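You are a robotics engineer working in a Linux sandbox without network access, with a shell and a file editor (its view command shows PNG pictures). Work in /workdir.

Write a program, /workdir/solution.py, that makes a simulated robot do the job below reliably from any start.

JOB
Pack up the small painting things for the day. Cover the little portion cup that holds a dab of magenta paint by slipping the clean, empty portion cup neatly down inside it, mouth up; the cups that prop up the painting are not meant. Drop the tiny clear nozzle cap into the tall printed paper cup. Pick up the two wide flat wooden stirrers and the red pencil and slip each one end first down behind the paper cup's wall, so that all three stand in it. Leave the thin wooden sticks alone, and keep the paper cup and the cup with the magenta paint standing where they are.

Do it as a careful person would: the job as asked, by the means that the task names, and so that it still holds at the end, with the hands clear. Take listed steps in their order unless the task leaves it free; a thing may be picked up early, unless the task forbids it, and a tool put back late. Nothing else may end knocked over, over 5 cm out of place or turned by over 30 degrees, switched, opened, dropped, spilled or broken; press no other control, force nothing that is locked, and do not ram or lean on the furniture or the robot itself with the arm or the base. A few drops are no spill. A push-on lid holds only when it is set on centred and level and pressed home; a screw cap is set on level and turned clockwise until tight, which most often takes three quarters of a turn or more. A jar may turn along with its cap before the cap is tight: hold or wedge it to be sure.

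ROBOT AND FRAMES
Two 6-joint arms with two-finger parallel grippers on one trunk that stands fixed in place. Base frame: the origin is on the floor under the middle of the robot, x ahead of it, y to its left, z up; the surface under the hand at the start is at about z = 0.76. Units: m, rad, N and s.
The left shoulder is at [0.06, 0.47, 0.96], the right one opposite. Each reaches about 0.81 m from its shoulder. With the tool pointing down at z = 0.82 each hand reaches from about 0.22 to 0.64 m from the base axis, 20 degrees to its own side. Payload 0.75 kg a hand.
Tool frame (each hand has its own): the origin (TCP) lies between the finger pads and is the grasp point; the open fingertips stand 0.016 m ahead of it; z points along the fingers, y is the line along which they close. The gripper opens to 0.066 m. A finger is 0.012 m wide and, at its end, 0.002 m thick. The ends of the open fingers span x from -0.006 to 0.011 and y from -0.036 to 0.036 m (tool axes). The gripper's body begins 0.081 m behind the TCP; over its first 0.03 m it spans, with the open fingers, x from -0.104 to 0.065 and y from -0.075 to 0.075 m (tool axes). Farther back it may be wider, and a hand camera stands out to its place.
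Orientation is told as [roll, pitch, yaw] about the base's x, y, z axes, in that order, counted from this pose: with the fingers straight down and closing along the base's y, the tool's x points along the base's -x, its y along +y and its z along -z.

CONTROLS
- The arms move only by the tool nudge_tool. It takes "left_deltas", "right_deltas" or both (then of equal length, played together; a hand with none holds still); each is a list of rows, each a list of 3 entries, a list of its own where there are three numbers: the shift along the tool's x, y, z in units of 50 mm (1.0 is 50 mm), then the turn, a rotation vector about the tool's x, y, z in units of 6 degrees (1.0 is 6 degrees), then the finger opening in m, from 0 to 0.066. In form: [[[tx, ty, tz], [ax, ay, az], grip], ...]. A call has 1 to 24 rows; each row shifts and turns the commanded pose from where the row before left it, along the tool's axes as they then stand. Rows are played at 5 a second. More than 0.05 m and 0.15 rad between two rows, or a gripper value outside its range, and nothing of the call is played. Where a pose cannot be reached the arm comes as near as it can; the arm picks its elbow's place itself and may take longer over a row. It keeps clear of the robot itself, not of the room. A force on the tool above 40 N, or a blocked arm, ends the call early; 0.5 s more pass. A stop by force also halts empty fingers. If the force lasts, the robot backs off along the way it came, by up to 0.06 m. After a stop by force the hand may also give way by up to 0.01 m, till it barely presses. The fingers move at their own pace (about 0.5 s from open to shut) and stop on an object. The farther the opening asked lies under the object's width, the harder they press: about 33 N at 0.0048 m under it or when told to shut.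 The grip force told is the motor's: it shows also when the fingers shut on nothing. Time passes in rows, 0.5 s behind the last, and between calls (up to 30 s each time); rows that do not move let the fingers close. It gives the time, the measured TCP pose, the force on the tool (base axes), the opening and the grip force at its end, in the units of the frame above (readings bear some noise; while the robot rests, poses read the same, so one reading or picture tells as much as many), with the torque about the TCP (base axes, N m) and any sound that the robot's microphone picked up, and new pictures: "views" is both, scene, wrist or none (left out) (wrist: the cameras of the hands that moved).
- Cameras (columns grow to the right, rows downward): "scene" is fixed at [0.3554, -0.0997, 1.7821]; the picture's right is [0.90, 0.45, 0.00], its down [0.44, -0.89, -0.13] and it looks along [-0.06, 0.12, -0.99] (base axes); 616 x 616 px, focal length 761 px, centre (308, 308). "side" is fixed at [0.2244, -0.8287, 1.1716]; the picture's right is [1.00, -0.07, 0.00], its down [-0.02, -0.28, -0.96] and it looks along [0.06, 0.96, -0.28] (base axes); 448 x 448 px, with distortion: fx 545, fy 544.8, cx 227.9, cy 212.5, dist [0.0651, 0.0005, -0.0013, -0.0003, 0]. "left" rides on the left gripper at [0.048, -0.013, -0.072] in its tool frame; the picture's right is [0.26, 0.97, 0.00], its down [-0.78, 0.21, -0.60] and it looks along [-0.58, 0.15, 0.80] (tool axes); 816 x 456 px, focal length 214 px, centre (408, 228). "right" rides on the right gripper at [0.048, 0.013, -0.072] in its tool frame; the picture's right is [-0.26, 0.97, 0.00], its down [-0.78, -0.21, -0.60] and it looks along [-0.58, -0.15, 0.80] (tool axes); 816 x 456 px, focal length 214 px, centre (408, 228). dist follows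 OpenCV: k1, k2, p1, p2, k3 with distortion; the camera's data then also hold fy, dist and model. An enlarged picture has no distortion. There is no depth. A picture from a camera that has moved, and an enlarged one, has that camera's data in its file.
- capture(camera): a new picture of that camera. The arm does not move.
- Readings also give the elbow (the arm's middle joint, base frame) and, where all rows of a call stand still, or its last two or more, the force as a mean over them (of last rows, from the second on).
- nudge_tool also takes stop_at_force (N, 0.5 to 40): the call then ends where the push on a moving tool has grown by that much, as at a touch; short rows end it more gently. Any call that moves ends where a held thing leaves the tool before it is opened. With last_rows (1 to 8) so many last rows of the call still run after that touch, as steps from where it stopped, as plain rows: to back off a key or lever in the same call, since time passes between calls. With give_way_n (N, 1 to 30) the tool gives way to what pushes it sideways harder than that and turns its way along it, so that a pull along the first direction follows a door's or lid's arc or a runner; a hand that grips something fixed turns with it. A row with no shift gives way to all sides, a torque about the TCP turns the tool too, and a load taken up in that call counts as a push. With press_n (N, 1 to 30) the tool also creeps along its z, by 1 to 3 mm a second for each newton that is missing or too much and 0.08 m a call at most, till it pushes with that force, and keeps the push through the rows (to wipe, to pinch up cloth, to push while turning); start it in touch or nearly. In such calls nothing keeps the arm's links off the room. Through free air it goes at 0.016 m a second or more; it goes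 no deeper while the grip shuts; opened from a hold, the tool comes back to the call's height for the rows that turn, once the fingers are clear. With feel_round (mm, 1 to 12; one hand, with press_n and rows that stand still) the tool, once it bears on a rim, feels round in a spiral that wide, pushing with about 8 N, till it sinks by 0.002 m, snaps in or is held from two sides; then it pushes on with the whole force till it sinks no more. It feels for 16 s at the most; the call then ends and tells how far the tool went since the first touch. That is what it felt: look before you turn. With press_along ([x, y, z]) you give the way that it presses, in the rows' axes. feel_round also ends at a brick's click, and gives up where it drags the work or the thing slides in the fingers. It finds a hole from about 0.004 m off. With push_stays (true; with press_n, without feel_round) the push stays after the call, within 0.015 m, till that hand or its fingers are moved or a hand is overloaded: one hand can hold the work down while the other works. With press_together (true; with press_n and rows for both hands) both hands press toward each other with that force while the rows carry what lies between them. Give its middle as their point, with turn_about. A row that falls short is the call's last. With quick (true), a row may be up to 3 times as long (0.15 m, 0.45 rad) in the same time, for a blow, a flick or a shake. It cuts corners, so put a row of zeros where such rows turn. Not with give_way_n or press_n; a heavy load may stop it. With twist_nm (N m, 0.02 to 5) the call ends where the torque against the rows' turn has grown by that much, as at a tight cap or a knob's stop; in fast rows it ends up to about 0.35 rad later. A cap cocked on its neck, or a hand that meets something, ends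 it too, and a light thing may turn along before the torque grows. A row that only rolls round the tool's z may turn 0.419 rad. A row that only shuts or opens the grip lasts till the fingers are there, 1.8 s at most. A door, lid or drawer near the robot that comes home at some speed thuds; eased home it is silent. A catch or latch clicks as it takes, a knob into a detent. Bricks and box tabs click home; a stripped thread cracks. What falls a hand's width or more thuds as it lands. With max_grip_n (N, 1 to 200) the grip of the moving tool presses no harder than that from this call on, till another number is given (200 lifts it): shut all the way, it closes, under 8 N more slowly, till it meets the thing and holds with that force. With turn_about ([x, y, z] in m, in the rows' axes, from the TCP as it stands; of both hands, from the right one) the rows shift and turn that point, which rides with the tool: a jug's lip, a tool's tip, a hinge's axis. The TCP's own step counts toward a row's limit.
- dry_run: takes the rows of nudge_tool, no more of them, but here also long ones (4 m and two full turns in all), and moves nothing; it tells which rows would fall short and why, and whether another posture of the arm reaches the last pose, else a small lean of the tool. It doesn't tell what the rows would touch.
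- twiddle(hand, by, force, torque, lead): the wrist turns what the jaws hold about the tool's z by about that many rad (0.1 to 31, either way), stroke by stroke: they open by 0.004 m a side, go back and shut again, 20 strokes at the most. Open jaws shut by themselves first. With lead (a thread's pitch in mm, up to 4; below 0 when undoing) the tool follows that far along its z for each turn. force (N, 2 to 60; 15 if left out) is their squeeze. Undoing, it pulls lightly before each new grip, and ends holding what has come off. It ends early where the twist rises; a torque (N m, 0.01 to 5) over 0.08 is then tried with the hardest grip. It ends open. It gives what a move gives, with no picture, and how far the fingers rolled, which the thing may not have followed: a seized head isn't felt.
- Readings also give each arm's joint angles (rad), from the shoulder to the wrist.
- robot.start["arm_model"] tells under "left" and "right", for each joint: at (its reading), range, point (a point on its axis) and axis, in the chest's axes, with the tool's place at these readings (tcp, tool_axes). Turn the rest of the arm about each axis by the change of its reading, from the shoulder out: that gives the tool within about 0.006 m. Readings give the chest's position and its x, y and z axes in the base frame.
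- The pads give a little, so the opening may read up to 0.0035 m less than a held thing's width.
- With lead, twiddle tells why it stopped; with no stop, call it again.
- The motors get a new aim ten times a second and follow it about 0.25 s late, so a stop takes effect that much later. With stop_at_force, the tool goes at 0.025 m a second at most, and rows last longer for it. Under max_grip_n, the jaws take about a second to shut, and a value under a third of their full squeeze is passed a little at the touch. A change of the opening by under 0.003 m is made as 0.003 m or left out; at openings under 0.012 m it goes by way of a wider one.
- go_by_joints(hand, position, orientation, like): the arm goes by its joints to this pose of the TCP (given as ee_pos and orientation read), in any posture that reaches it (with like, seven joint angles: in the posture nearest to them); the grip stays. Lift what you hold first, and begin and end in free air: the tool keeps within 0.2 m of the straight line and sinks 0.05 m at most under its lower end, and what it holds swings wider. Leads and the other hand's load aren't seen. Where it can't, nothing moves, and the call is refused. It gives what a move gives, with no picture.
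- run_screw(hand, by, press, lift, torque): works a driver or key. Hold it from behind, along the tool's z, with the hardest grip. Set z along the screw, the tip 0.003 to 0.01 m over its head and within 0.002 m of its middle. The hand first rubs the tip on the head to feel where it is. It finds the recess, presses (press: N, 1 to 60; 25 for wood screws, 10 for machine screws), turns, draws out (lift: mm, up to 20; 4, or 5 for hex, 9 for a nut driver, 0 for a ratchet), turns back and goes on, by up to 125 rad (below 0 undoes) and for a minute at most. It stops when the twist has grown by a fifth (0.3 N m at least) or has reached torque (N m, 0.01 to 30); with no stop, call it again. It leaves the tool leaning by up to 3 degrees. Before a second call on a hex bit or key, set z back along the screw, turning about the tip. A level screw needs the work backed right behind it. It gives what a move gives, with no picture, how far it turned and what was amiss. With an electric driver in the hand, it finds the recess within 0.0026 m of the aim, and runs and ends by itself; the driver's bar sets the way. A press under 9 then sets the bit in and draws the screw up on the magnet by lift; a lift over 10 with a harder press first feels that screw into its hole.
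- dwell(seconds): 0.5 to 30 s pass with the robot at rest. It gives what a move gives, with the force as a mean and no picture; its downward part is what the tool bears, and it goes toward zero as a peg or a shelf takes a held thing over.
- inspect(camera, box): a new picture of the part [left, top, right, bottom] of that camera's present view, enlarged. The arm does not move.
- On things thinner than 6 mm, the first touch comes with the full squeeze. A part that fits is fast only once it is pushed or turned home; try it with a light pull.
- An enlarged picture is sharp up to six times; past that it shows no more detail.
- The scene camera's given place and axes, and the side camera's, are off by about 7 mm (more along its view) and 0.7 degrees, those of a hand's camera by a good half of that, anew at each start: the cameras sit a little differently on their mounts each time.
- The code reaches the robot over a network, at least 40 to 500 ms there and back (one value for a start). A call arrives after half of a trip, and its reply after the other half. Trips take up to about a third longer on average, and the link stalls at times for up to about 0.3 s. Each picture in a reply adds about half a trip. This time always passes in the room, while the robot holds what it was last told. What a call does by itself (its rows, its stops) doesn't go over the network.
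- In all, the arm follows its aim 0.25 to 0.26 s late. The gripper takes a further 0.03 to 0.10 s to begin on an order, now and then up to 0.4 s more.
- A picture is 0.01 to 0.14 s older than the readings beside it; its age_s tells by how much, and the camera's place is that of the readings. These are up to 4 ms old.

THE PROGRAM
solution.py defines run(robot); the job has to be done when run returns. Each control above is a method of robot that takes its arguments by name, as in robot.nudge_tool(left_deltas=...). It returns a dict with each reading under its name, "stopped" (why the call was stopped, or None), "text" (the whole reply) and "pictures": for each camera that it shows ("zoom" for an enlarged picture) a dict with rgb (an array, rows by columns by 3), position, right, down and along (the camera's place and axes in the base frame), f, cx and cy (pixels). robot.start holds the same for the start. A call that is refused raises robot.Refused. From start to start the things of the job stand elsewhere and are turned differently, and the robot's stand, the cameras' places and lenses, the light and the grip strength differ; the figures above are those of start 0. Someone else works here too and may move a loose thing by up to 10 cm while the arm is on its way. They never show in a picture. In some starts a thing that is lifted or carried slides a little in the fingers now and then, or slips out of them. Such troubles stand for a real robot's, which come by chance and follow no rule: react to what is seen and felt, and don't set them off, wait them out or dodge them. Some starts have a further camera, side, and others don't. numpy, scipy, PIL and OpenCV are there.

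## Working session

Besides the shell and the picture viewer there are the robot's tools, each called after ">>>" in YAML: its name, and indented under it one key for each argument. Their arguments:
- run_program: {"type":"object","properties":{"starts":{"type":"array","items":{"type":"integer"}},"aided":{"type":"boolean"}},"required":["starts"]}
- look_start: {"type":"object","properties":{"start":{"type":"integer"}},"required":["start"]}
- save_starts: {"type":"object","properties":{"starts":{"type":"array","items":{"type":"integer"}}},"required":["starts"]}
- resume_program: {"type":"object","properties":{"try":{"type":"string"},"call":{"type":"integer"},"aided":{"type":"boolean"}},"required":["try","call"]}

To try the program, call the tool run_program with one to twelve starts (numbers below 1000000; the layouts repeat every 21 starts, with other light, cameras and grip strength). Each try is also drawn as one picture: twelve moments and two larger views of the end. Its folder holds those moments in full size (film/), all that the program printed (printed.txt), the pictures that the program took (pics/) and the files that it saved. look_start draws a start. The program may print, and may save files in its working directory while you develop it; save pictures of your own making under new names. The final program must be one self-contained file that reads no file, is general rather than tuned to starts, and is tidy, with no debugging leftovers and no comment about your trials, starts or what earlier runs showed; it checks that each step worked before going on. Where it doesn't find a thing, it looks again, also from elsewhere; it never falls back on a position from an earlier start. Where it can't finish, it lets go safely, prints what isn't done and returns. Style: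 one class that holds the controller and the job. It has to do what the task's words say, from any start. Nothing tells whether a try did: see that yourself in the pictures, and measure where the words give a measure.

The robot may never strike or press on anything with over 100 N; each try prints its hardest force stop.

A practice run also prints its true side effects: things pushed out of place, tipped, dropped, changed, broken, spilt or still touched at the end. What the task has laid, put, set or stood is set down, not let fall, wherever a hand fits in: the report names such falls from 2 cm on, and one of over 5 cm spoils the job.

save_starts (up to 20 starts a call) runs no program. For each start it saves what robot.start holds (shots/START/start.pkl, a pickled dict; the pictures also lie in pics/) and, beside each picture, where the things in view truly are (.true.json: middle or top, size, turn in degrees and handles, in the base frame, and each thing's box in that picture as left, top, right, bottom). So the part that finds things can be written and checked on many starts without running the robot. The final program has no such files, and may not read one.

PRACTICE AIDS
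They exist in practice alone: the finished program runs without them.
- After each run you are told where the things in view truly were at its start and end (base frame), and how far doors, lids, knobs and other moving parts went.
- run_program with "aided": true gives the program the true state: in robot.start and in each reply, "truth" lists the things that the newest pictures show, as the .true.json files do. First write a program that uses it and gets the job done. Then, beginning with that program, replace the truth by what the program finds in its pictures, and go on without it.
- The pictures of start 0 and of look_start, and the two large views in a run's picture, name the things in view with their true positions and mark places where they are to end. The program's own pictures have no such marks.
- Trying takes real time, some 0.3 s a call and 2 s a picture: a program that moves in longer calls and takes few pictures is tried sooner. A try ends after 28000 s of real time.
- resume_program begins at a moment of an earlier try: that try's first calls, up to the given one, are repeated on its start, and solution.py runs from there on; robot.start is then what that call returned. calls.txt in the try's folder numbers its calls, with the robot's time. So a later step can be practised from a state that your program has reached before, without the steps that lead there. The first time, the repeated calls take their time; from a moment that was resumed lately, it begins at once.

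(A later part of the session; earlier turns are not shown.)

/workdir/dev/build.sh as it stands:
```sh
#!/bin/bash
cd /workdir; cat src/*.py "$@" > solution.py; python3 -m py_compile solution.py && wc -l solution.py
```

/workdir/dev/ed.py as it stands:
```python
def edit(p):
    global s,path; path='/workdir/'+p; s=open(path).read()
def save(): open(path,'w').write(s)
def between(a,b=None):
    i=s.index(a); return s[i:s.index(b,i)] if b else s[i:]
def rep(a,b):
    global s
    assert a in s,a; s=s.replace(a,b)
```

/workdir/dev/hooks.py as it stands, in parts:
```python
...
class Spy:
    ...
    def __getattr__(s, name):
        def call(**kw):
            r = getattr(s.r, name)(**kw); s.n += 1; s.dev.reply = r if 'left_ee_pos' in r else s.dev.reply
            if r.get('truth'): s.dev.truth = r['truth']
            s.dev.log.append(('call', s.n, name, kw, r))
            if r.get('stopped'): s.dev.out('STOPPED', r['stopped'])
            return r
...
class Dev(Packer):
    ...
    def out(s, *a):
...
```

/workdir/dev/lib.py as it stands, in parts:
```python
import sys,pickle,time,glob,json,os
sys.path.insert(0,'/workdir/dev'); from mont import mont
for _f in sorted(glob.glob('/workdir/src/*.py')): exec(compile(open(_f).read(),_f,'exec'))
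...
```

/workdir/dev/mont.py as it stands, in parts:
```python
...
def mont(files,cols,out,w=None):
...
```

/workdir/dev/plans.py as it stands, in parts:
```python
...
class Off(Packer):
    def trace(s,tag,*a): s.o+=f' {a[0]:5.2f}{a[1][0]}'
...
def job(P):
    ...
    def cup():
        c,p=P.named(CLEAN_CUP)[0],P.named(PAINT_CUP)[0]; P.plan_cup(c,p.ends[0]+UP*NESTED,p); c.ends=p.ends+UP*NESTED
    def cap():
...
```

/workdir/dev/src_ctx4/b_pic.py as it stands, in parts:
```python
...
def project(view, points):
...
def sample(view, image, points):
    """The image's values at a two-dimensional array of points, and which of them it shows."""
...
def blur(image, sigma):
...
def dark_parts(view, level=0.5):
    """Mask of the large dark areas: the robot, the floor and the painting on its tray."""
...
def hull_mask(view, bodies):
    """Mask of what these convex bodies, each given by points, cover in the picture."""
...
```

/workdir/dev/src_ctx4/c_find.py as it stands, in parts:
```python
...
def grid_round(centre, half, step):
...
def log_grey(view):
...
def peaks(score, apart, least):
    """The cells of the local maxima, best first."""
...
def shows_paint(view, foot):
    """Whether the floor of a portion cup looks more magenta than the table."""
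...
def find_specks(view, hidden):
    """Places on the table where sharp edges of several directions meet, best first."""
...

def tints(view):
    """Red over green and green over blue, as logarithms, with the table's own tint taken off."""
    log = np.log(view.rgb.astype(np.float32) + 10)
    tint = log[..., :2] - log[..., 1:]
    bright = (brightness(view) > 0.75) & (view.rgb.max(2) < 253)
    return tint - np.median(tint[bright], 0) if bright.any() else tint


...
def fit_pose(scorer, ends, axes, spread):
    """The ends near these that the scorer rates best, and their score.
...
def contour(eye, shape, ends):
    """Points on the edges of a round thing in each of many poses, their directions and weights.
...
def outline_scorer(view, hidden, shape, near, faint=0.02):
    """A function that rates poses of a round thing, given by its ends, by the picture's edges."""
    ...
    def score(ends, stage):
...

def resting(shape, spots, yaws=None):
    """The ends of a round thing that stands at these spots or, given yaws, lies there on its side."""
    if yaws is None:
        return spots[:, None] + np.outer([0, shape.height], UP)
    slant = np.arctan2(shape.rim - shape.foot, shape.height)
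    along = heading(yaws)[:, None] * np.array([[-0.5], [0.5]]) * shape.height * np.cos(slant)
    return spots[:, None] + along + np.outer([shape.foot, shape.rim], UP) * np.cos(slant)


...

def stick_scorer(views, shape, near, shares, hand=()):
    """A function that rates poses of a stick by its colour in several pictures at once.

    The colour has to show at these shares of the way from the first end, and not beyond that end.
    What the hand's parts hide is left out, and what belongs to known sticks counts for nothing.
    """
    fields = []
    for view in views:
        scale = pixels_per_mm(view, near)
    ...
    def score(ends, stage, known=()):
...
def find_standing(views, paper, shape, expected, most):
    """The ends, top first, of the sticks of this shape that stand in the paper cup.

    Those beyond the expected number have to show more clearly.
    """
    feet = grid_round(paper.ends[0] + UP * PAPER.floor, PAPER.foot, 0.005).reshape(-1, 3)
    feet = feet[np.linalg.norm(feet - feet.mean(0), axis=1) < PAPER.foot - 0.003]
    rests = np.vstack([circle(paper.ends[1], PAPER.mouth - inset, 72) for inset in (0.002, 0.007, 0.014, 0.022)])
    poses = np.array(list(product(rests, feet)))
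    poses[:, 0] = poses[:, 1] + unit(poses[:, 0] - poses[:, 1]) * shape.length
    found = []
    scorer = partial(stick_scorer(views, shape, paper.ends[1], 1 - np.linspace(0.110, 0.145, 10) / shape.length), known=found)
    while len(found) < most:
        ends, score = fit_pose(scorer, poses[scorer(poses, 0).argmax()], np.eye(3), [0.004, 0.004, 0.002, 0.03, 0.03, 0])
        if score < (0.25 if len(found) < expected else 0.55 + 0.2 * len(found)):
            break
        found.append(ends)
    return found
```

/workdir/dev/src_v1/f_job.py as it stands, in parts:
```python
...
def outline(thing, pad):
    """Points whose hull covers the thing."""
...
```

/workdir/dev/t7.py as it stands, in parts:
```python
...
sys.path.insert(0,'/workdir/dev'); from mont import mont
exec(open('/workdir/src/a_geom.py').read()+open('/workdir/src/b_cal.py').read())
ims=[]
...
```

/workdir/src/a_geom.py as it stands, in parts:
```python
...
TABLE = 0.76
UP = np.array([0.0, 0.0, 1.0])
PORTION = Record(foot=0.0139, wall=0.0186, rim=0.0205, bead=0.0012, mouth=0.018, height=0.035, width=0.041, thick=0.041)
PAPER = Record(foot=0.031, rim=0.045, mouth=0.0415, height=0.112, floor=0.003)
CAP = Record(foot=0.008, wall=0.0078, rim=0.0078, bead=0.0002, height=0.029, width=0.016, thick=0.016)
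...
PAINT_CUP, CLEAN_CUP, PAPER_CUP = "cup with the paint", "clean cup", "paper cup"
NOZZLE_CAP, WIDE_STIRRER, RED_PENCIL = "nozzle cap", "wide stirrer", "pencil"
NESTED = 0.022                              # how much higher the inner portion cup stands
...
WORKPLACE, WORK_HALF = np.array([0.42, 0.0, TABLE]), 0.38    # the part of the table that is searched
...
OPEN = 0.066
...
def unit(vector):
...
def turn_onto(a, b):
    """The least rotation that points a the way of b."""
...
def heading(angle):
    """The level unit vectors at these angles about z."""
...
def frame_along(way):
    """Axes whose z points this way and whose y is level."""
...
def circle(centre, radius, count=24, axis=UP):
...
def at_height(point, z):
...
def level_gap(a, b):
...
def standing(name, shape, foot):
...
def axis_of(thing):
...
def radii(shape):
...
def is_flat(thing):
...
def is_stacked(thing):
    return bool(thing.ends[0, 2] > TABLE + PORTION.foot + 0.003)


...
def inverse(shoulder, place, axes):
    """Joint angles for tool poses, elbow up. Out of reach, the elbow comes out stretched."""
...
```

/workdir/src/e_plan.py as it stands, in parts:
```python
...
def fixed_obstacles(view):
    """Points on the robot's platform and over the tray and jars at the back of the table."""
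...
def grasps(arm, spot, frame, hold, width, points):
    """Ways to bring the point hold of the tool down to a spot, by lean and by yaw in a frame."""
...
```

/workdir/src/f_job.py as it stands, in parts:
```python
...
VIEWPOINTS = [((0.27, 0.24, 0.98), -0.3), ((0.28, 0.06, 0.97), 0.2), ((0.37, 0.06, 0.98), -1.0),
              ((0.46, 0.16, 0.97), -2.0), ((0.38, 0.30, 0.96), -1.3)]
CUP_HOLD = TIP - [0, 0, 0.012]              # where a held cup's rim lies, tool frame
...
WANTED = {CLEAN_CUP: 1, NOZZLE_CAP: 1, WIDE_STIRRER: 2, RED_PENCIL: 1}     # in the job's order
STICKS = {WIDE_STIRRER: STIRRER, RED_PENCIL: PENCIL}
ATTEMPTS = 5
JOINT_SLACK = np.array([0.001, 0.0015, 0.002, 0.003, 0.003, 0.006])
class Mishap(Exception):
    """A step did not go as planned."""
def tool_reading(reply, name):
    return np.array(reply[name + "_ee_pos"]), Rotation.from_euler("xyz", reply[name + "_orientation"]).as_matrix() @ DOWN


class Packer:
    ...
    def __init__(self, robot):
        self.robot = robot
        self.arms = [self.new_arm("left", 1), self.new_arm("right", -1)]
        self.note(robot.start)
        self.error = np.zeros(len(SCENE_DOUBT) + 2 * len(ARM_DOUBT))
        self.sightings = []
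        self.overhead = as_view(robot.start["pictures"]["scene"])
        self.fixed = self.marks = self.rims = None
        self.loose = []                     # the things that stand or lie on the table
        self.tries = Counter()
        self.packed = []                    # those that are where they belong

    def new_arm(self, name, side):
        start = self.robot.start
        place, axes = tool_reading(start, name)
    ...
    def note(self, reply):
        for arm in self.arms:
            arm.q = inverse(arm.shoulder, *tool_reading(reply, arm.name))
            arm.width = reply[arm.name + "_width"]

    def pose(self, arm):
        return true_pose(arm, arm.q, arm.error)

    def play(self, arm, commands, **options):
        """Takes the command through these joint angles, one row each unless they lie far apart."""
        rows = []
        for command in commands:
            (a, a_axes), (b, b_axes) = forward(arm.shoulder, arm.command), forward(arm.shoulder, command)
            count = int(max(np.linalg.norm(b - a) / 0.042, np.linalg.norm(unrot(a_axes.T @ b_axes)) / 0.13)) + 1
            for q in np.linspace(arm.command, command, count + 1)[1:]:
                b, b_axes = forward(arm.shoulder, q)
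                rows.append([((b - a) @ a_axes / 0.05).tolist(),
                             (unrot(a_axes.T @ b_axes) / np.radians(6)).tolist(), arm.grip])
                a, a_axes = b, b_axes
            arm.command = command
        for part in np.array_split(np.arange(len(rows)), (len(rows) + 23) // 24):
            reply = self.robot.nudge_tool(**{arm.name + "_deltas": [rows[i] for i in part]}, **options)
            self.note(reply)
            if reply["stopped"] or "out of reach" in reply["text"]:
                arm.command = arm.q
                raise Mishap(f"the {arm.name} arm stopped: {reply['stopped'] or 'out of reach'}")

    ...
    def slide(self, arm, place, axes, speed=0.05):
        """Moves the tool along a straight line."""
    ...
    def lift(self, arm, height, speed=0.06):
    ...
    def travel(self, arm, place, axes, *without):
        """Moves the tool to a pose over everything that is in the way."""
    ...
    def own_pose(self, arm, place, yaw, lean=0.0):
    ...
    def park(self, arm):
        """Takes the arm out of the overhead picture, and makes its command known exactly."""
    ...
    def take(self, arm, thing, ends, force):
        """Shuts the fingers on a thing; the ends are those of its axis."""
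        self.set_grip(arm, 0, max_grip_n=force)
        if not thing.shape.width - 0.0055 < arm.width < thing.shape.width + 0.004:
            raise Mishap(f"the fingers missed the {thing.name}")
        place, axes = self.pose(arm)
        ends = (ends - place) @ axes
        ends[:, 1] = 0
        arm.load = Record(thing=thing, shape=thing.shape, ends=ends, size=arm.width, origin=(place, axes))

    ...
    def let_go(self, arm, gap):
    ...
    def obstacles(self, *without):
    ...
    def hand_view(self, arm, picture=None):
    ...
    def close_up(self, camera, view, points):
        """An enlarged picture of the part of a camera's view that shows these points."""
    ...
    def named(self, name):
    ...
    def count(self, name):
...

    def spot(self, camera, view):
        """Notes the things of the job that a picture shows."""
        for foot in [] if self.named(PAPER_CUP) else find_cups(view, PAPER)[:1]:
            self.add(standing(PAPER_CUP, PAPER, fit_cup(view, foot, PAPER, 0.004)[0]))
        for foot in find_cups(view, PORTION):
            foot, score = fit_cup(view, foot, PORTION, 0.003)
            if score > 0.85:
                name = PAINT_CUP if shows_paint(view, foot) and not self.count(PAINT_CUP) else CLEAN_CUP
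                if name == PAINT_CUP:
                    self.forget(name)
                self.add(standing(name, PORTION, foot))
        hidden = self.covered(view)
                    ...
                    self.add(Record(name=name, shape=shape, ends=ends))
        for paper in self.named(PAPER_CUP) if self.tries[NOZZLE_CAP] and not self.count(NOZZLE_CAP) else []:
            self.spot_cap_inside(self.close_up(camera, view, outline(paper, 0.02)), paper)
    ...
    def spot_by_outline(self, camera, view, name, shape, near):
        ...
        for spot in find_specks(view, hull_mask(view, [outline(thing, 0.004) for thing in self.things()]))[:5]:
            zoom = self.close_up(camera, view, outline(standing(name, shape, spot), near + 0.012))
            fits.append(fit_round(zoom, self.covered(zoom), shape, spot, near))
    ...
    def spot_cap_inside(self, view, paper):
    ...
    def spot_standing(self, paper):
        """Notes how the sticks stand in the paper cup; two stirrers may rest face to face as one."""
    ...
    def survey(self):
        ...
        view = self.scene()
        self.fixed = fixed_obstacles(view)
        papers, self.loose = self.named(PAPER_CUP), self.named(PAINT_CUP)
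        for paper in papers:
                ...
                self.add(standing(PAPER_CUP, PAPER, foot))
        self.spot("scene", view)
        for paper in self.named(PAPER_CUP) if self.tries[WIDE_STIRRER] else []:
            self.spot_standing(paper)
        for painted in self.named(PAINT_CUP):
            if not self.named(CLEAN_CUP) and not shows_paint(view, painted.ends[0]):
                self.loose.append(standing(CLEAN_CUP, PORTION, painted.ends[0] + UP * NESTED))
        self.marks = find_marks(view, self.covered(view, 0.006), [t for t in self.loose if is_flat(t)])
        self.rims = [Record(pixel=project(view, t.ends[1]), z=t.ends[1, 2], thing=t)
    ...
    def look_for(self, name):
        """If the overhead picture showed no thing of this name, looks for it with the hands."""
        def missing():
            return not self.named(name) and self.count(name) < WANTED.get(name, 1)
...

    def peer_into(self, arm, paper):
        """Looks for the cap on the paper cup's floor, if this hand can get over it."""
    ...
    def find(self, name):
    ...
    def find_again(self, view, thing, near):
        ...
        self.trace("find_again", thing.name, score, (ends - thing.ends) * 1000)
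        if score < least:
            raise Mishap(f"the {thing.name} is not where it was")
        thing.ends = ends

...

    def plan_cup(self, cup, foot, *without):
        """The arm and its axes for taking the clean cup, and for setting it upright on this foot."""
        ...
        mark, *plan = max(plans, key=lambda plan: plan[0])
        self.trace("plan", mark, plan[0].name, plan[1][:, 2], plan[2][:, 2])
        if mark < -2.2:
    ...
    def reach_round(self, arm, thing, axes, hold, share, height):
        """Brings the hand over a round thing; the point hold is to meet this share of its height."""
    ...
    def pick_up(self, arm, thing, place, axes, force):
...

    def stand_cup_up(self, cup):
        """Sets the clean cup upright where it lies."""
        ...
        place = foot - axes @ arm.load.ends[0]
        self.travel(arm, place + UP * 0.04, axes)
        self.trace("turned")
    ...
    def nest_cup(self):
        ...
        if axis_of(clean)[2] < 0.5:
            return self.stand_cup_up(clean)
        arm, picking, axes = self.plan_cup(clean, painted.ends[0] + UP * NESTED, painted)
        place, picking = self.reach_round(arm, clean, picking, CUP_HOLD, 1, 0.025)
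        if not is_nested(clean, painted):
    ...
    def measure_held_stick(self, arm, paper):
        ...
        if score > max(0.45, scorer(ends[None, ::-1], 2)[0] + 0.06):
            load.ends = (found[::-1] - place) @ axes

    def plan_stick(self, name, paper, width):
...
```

```bash
cd /workdir; cat > /tmp/e.py <<'EOF'
import sys; sys.path.insert(0,'/workdir/dev')
from ed import edit, save, between, rep
edit('src/c_find.py')
rep("(0.25 if len(found) < expected else 0.55 + 0.2 * len(found))","(0.2 if len(found) < expected else 0.45)")
rep(between('def resting(','def stick_scorer('),'''def resting(shape, spots, yaw, tilt):
    """The ends of a round thing that rests at each of these spots, its axis tilted from upright."""
    ends = np.outer([-0.5, 0.5], heading(yaw) * np.sin(tilt) + UP * np.cos(tilt)) * shape.height
    return spots[:, None] + ends - UP * (ends[:, 2] - np.sin(tilt) * np.array(radii(shape))).min()


def lying_tilt(shape):
    return np.arctan2(shape.height, shape.rim - shape.foot)


def fit_round(view, hidden, shape, spot, near):
    """The ends of a round thing that rests near a spot either way up or on its side, and their score."""
    scorer = outline_scorer(view, hidden, shape, spot)
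    spots = grid_round(spot, near, 0.0012).reshape(-1, 3)
    spots = spots[np.linalg.norm(spots - spot, axis=1) <= near]
    postures = [(0.0, [0.0]), (lying_tilt(shape), np.radians(np.arange(0, 180 if shape is CAP else 360, 7.5)))]
    fits = []
    for tilt, yaws in postures + [(np.pi, [0.0])] * (shape is PORTION):
        poses = [resting(shape, spots, yaw, tilt) for yaw in yaws]
        best = np.concatenate(poses)[np.concatenate([scorer(part, 0) for part in poses]).argmax()]
        fits.append(fit_pose(scorer, best, np.eye(3), [0.0012, 0.0012, 0.0003, 0.01, 0.01, 0.08]))
    return max(fits, key=lambda fit: fit[1])


''')
rep('''def tints(view):''','''def find_changes(view, earlier, hidden):
    """Places on the table where a fixed camera's picture differs from an earlier one, best first."""
    grid = grid_round(WORKPLACE + UP * 0.015, WORK_HALF, 0.002)
    change = blur(log_grey(view) - log_grey(earlier), 1.0)
    change, seen = sample(view, np.minimum(abs(change - np.median(change)), 0.1) * ~hidden, grid)
    return [at_height(grid[cell], TABLE) for cell in peaks(blur(change * seen, 6), 10, 0.015)]


def tints(view):''')
save()
edit('src/f_job.py')
rep('''            load.ends = (found[::-1] - place) @ axes
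''','''            trust = min(np.linalg.norm(found[0] - ends[1]) / 0.018, 1)      # a small change may be noise
            load.ends = load.ends + trust * (found[::-1] - ends) @ axes
''')
save()
EOF
python3 /tmp/e.py && dev/build.sh dev/hooks.py; cat > dev/t28.py <<'EOF'
exec(open('/workdir/dev/lib.py').read())
ims=[]
for run,k in [('016_start2',2),('016_start0',2),('016_start0',3),('016_start3',2),('016_start3',3),('016_start4',2),('016_start4',3)]:
    L=pickle.load(open(f'/workdir/runs/{run}/log.pkl','rb'))
    S=[(n,Record(**v),r['things']) for kk,n,t,v,r in L if kk=='survey']
    n,view,things=S[k]
    T=[r['truth'] for kk,m,name,kw,r in L if kk=='call' and m<=n and name=='capture' and kw['camera']=='scene'][-1]
    cups=[t for t in T if t['name']=='clean portion cup']; t=cups[0]
    sh={PAPER_CUP:PAPER,PAINT_CUP:PORTION,NOZZLE_CAP:CAP,**STICKS}
    known=[Record(name=a,shape=sh[a],ends=e) for a,e in things if a!=CLEAN_CUP]
    hidden=hull_mask(view,[outline(x,0.004) for x in known])
    c=np.array(t['centre'])
    ch=find_changes(view,S[1][1],hidden|dark_parts(view)); sp=find_specks(view,hidden)
    print(run,n,c,t['tilt'],'changes',[int(level_gap(p,c)*1e3) for p in ch],'specks',[int(level_gap(p,c)*1e3) for p in sp[:8]])
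    for kk,m,cam,v,r in L:
        if kk=='zoom' and cam=='scene' and n-14<m<=n and level_gap(r['points'].mean(0),c)<0.035 and np.ptp(r['points'][:,0])>0.09 and np.ptp(r['points'][:,2])<0.09:
            z=Record(**v); t0=time.time(); e,s=fit_round(z,hull_mask(z,[outline(x,0.003) for x in known if not is_flat(x)]),PORTION,at_height(r['points'].mean(0),TABLE),0.025)
            print('   ',m,round(s,2),e.mean(0)*1e3,np.degrees(np.arccos(unit(e[1]-e[0])[2])).round(),round(time.time()-t0,1))
            im=z.rgb[...,::-1].copy()
            for p in project(z,contour(z.place,PORTION,e[None])[0][0]): cv2.circle(im,tuple(map(int,p)),2,(0,255,0),-1)
            ims.append(im)
mont(ims,4,'/workdir/dev/v.png',350)
EOF
python3 dev/t28.py
```

```text
1792 solution.py
016_start2 60 [ 0.31 -0.13  0.78] 180 changes [193, 24, 26] specks [414, 432, 372, 486, 260, 514, 475, 503]
016_start0 60 [ 0.39 -0.01  0.78] 0 changes [52] specks [355, 335, 328, 335, 275, 297, 284, 223]
016_start0 114 [0.28 0.06 0.81] 0 changes [128, 94, 22, 92] specks [469, 437, 418, 330, 388, 310, 355, 420]
016_start3 57 [0.5  0.05 0.78] 0 changes [9] specks [299, 260, 262, 212, 179, 311, 326, 406]
016_start3 89 [0.43 0.06 0.81] 37 changes [78, 79] specks [368, 312, 333, 283, 147, 364, 354, 424]
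016_start4 58 [0.43 0.03 0.78] 0 changes [9] specks [302, 226, 390, 266, 269, 381, 305, 64]
016_start4 87 [0.34 0.05 0.81] 0 changes [94, 92, 28, 32] specks [391, 311, 342, 354, 467, 461, 130, 378]Traceback (most recent call last):
  File "/workdir/dev/t28.py", line 22, in <module>
    mont(ims,4,'/workdir/dev/v.png',350)
    ~~~~^^^^^^^^^^^^^^^^^^^^^^^^^^^^^^^^
  File "/workdir/dev/mont.py", line 5, in mont
    H=max(i.shape[0] for i in ims);W=max(i.shape[1] for i in ims)
ValueError: max() iterable argument is empty
```

View /workdir/dev/v.png

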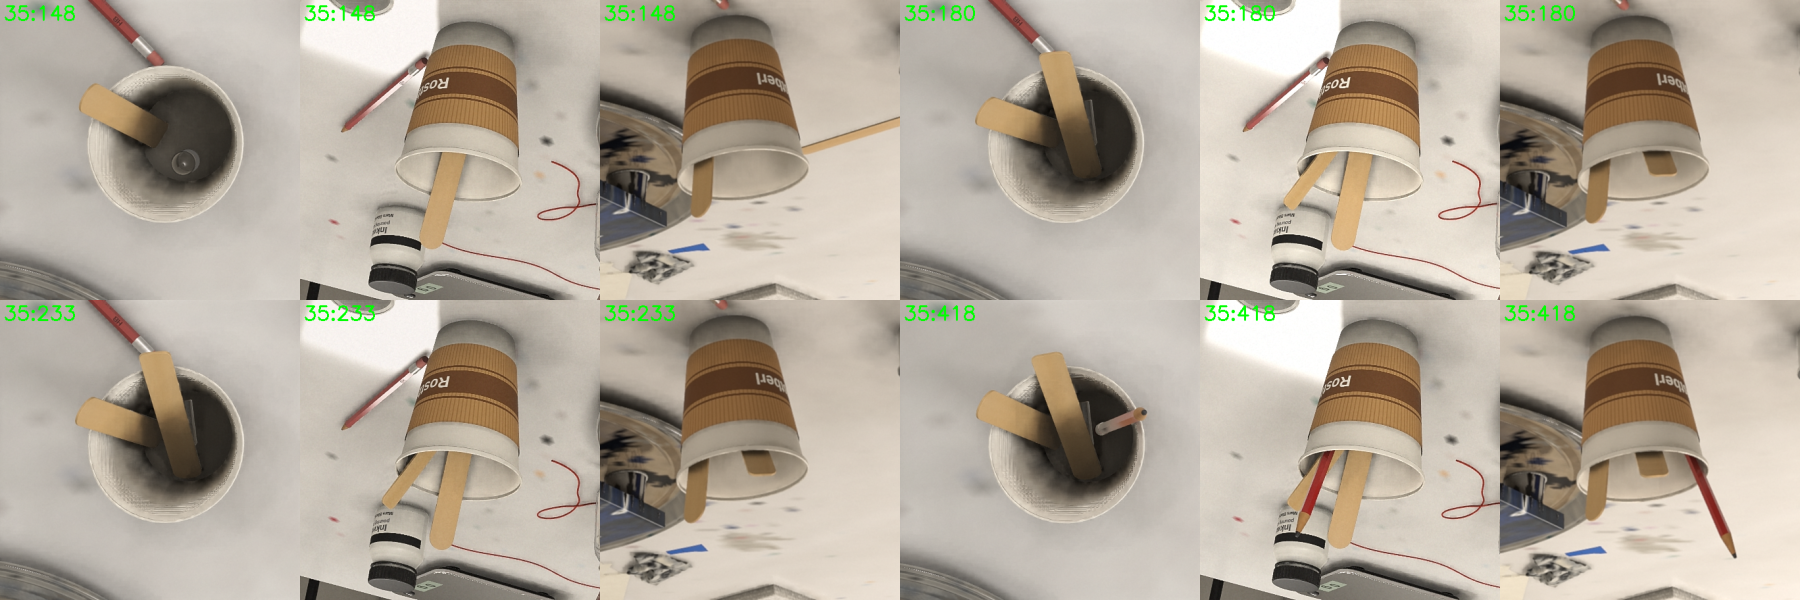

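```bash
cd /workdir; cat > /tmp/e.py <<'EOF'
import sys; sys.path.insert(0,'/workdir/dev')
from ed import edit, save, between, rep
edit('src/a_geom.py')
rep("return bool(thing.ends[0, 2] > TABLE","return bool(thing.ends[:, 2].min() > TABLE")
save()
edit('src/c_find.py')
rep("peaks(blur(change * seen, 6), 10, 0.015)","peaks(blur(change * seen, 9), 10, 0.008)")
save()
edit('src/f_job.py')
rep('''        self.fixed = self.marks = self.rims = None
''','''        self.first = self.fixed = self.marks = self.rims = None
''')
rep('''        self.tries = Counter()
        self.packed = []                    # those that are where they belong
''','''        self.packed = []                    # those that are where they belong
        self.vacant = []                    # spots where a close look found nothing
        self.tries = Counter()
''')
rep("if not thing.shape.width - 0.0055 < arm.width","if not 2 * min(radii(thing.shape)) - 0.0055 < arm.width")
rep('''    def spot(self, camera, view):
        """Notes the things of the job that a picture shows."""''','''    def missing(self, name):
        return not self.named(name) and self.count(name) < WANTED.get(name, 1)

    def spot(self, view):
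        """Notes the standing cups and the lying sticks that a picture shows."""''')
rep(between('''        for paper in self.named(PAPER_CUP) if self.tries[NOZZLE_CAP] and''','''            zoom = self.close_up(camera'''),'''
    def spot_round(self, camera, view, name):
        """Looks closely at likely places for the cap, or for the clean cup once it has toppled."""
        hidden = hull_mask(view, [outline(thing, 0.004) for thing in self.things()])
        if name == NOZZLE_CAP:
            shape, near, spots = CAP, 0.012, find_specks(view, hidden)
        else:
            shape, near, spots = PORTION, 0.028, find_changes(view, self.first, hidden | dark_parts(view))
        fits = []
        for spot in [spot for spot in spots if np.hypot(*(self.fixed - spot).T[:2]).min() > 0.012][:5]:
''')
rep('''        self.fixed = fixed_obstacles(view)
''','''        self.first, self.fixed = self.first or view, fixed_obstacles(view)
''')
rep('''        self.spot("scene", view)
        for paper in self.named(PAPER_CUP) if self.tries[WIDE_STIRRER] else []:
            self.spot_standing(paper)
        for painted in self.named(PAINT_CUP):
            if not self.named(CLEAN_CUP) and not shows_paint(view, painted.ends[0]):
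                self.loose.append(standing(CLEAN_CUP, PORTION, painted.ends[0] + UP * NESTED))
''','''        self.spot(view)
        for paper in self.named(PAPER_CUP):
            if self.tries[NOZZLE_CAP] and self.missing(NOZZLE_CAP):
                self.spot_cap_inside(self.close_up("scene", view, outline(paper, 0.02)), paper)
            if self.tries[WIDE_STIRRER]:
                self.spot_standing(paper)
        for painted in self.named(PAINT_CUP):
            if self.missing(CLEAN_CUP) and not shows_paint(view, painted.ends[0]):
                self.loose.append(standing(CLEAN_CUP, PORTION, painted.ends[0] + UP * NESTED))
        for name in filter(self.missing, (CLEAN_CUP, NOZZLE_CAP)):
            self.spot_round("scene", view, name)
''')
rep(between('''        def missing():''','''    def peer_into'''),'''        for arm in self.arms:
            for paper in self.named(PAPER_CUP) if name == NOZZLE_CAP and self.missing(name) else []:
                self.peer_into(arm, paper)
            for viewpoint in VIEWPOINTS:
                if self.missing(name):
                    self.travel(arm, *self.own_pose(arm, *viewpoint))
                    view = self.hand_view(arm, self.robot.capture(camera=arm.name)["pictures"][arm.name])
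                    self.spot(view)
                    if name == NOZZLE_CAP:
                        self.spot_round(arm.name, view, name)
                    if any(level_gap(t.ends.mean(0), spot) < 0.02 for t in self.named(name) for spot in self.vacant):
                        self.loose = [thing for thing in self.loose if thing.name != name]
            if not arm.parked:
                self.park(arm)

''')
rep('''        if score < least:
            raise''','''        if score < least:
            self.vacant.append(thing.ends.mean(0))
            raise''')
rep(between('''    def plan_cup(''','''        self.trace("plan", mark, plan[0].name, plan[1][:, 2], plan[2][:, 2])'''),'''    def plan_cup(self, cup, end, goals, *without):
        """The arm and its axes for taking the clean cup by this end, and for setting it on one of the goals."""
        frame = frame_along(cup.ends[end] - cup.ends[1 - end])
        plans = []
        for arm, goal in product(self.arms, goals):
            turned = turn_onto(frame[:, 2], goal[end] - goal[1 - end]) @ frame
            pick = grasps(arm, cup.ends[end], frame, CUP_HOLD, OPEN, self.obstacles(cup, *without[:is_stacked(cup)]))
            put = grasps(arm, goal[end], turned, CUP_HOLD, OPEN, self.obstacles(cup, *without))
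            marks = pick.marks - 0.6 * pick.leans ** 2 - 0.1 * (pick.leans > 0.2) - 2 * pick.axes[..., 2, 1] ** 2
            marks = marks[:, :, None] + (put.marks - 2 * put.axes[..., 2, 1] ** 2)[:, None]
            marks -= 0.02 * (pick.yaws[0, :, None] - put.yaws[0]) ** 2
            i, j, k = np.unravel_index(marks.argmax(), marks.shape)
            plans.append((marks.max(), arm, pick.axes[i, j], put.axes[i, k], goal))
        mark, *plan = max(plans, key=lambda plan: plan[0])
''')
rep(between('''    def stand_cup_up(''','''        self.travel(arm, place + UP * 0.04, axes)'''),'''    def turn_cup(self, cup):
        """Gives the toppled cup a quarter turn where it is: from its mouth onto its side, from there upright."""
        spot = at_height(cup.ends.mean(0), TABLE + 0.002)[None]
        if axis_of(cup)[2] > -0.5:
            end, goals = 1, resting(PORTION, spot, 0.0, 0.0)
        else:
            end, goals = 0, [resting(PORTION, spot, yaw, lying_tilt(PORTION))[0] for yaw in np.arange(6) * np.pi / 3]
        arm, picking, axes, goal = self.plan_cup(cup, end, goals)
        self.pick_up(arm, cup, *self.reach_round(arm, cup, picking, CUP_HOLD, end, 0.035), 4)
        place = goal.mean(0) - axes @ arm.load.ends.mean(0)
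''')
rep('''            return self.stand_cup_up(clean)
        arm, picking, axes = self.plan_cup(clean, painted.ends[0] + UP * NESTED, painted)
''','''            return self.turn_cup(clean)
        arm, picking, axes, _ = self.plan_cup(clean, 1, [painted.ends + UP * NESTED], painted)
''')
rep("ATTEMPTS = 5","ATTEMPTS = 6")
save()
edit('dev/plans.py')
rep("P.plan_cup(c,p.ends[0]+UP*NESTED,p)","P.plan_cup(c,1,[p.ends+UP*NESTED],p)")
save()
EOF
python3 /tmp/e.py; cat > dev/fumble.py <<'EOF'
class Fumble(Dev):
    MODES = 'MM'
    def __init__(s, robot):
        super().__init__(robot); s.done = Counter(); s.rng = np.random.default_rng(int(abs(robot.start['left_ee_pos'][0]) * 1e4) + 1); s.fuse = None
        inner = s.robot.__getattr__('nudge_tool')
        def nudge(**kw):
            key = next(k for k in kw if k.endswith('_deltas')); arm = s.arms[key[0] == 'r']
            if s.fuse is not None and arm.load:
                if s.fuse < len(kw[key]):
                    rows = kw[key][:s.fuse + 3]
                    for r in rows[s.fuse:]: r[2] = min(arm.width + 0.012, OPEN)
                    s.out('FUMBLE drop', arm.load.thing.name); s.fuse = None
                    s.note(inner(**{key: rows})); arm.grip = rows[-1][2]; arm.load = None
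                    p, R = tool_reading(s.reply, arm.name)
                    s.note(s.robot.go_by_joints(hand=arm.name, position=(p + UP * 0.01).tolist(), orientation=s.reply[arm.name + '_orientation']))
                    arm.command = inverse(arm.shoulder, p + UP * 0.01, R)
                    raise Mishap('fumbled')
                s.fuse -= len(kw[key])
            return inner(**kw)
        s.robot.nudge_tool = nudge
    def take(s, arm, thing, ends, force):
        s.fuse = None; super().take(arm, thing, ends, force)
        if 'G' in s.MODES and s.done[thing.name] < {WIDE_STIRRER: 3, RED_PENCIL: 2}.get(thing.name, 1):
            s.done[thing.name] += 1; s.fuse = int(s.rng.integers(*((18, 42) if thing.name in STICKS else (4, 26))))
    def nest_cup(s):
        cup = s.find(CLEAN_CUP); k = s.done['topple']
        if k >= s.MODES.count('L'): return super().nest_cup()
        s.done['topple'] += 1; s.tries[CLEAN_CUP] -= 1; s.out('FUMBLE topple', k)
        spot = at_height(cup.ends.mean(0), TABLE + 0.002)[None]
        if k == 0: end, goals = 1, [resting(PORTION, spot, yaw, lying_tilt(PORTION))[0] for yaw in np.arange(6) * np.pi / 3 + s.rng.uniform()]
        else: end, goals = 0, resting(PORTION, spot, 0.0, np.pi)
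        arm, picking, axes, goal = s.plan_cup(cup, end, goals)
        s.pick_up(arm, cup, *s.reach_round(arm, cup, picking, CUP_HOLD, end, 0.035), 4)
        place = goal.mean(0) - axes @ arm.load.ends.mean(0)
        s.travel(arm, place + UP * 0.04, axes); s.slide(arm, place, axes, 0.025); s.let_go(arm, 0.012); s.lift(arm, 0.07, 0.04); s.park(arm)
Dev = Fumble
if 'S' in Fumble.MODES: WANTED.pop(NOZZLE_CAP); WANTED[WIDE_STIRRER] = WANTED[RED_PENCIL] = 0
EOF
sed -i "s/MODES = '[A-Z]*'/MODES = 'LLS'/" dev/fumble.py; dev/build.sh dev/hooks.py dev/fumble.py
```

```text
1845 solution.py
```

>>> run_program:
  starts: [2,9,13]
  aided: true

```text
start 2: the program ran to its end; ended at 257 s after 121 calls; force stops 0; side effects: none; picture: runs/019_start2/film.png
truly, at the start (base frame, m): clean portion cup middle [0.409, 0.037, 0.777], turned 22.0 degrees; clean portion cup middle [0.288, 0.05, 0.777], turned 72.0 degrees; nozzle cap middle [0.323, -0.015, 0.775], turned -6.0 degrees; paper cup middle [0.42, -0.06, 0.816], turned -90.0 degrees; wide stirrer middle [0.402, 0.176, 0.761], turned 16.0 degrees; wide stirrer middle [0.34, 0.12, 0.761], turned 0.0 degrees; pencil middle [0.378, -0.191, 0.764], turned 179.0 degrees; small riser cup middle [0.629, 0.103, 0.78], turned -90.0 degrees
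truly, at the end (base frame, m): clean portion cup middle [0.288, 0.05, 0.799], turned 68.0 degrees; clean portion cup middle [0.288, 0.05, 0.777], turned 72.0 degrees; nozzle cap middle [0.323, -0.015, 0.775], turned -6.0 degrees; paper cup middle [0.42, -0.06, 0.816], turned -90.0 degrees; wide stirrer middle [0.402, 0.176, 0.761], turned 16.0 degrees; wide stirrer middle [0.34, 0.12, 0.761], turned 0.0 degrees; pencil middle [0.378, -0.191, 0.764], turned 179.0 degrees; lid middle [0.55, -0.45, 0.842], turned -90.0 degrees; black paint tub middle [0.55, -0.45, 0.803], turned -90.0 degrees
Setback: the clean cup is not where it was.
Setback: no hand can get at the clean cup.
Setback: the cup with the paint is not where it was.

start 9: the program ran to its end; ended at 291 s after 146 calls; force stops 0; side effects: none; picture: runs/019_start9/film.png
truly, at the start (base frame, m): clean portion cup middle [0.384, 0.042, 0.777], turned 137.0 degrees; clean portion cup middle [0.29, 0.026, 0.777], turned 24.0 degrees; nozzle cap middle [0.238, -0.091, 0.775], turned 147.0 degrees; paper cup middle [0.42, -0.06, 0.816], turned -90.0 degrees; wide stirrer middle [0.4, 0.17, 0.761], turned 0.0 degrees; wide stirrer middle [0.34, 0.12, 0.761], turned 0.0 degrees; pencil middle [0.4, -0.199, 0.764], turned 144.0 degrees; small riser cup middle [0.626, -0.045, 0.78], turned -90.0 degrees
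truly, at the end (base frame, m): clean portion cup middle [0.291, 0.027, 0.799], turned -11.0 degrees; clean portion cup middle [0.291, 0.027, 0.777], turned 24.0 degrees; nozzle cap middle [0.238, -0.091, 0.775], turned 147.0 degrees; paper cup middle [0.42, -0.06, 0.816], turned -90.0 degrees; wide stirrer middle [0.4, 0.17, 0.761], turned 0.0 degrees; wide stirrer middle [0.34, 0.12, 0.761], turned 0.0 degrees; pencil middle [0.4, -0.199, 0.764], turned 144.0 degrees; lid middle [0.55, -0.45, 0.842], turned -90.0 degrees; black paint tub middle [0.55, -0.45, 0.803], turned -90.0 degrees
Setback: no hand can get at the clean cup.

start 13: the program ran to its end; ended at 248 s after 124 calls; force stops 0; side effects: none; picture: runs/019_start13/film.png
truly, at the start (base frame, m): clean portion cup middle [0.45, 0.1, 0.777], turned -90.0 degrees; clean portion cup middle [0.383, 0.102, 0.777], turned 40.0 degrees; nozzle cap middle [0.334, 0.013, 0.775], turned 11.0 degrees; paper cup middle [0.463, 0.002, 0.816], turned -19.0 degrees; wide stirrer middle [0.45, 0.22, 0.761], turned 0.0 degrees; wide stirrer middle [0.39, 0.17, 0.761], turned 0.0 degrees; pencil middle [0.454, -0.117, 0.764], turned 164.0 degrees
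truly, at the end (base frame, m): clean portion cup middle [0.383, 0.102, 0.799], turned -112.0 degrees; clean portion cup middle [0.383, 0.102, 0.777], turned 40.0 degrees; nozzle cap middle [0.334, 0.013, 0.775], turned 11.0 degrees; paper cup middle [0.463, 0.002, 0.816], turned -19.0 degrees; wide stirrer middle [0.45, 0.22, 0.761], turned 0.0 degrees; wide stirrer middle [0.39, 0.17, 0.761], turned 0.0 degrees; pencil middle [0.454, -0.117, 0.764], turned 164.0 degrees; lid middle [0.6, -0.4, 0.842], turned -90.0 degrees; black paint tub middle [0.6, -0.4, 0.803], turned -90.0 degrees
Setback: no hand can get at the clean cup.
```

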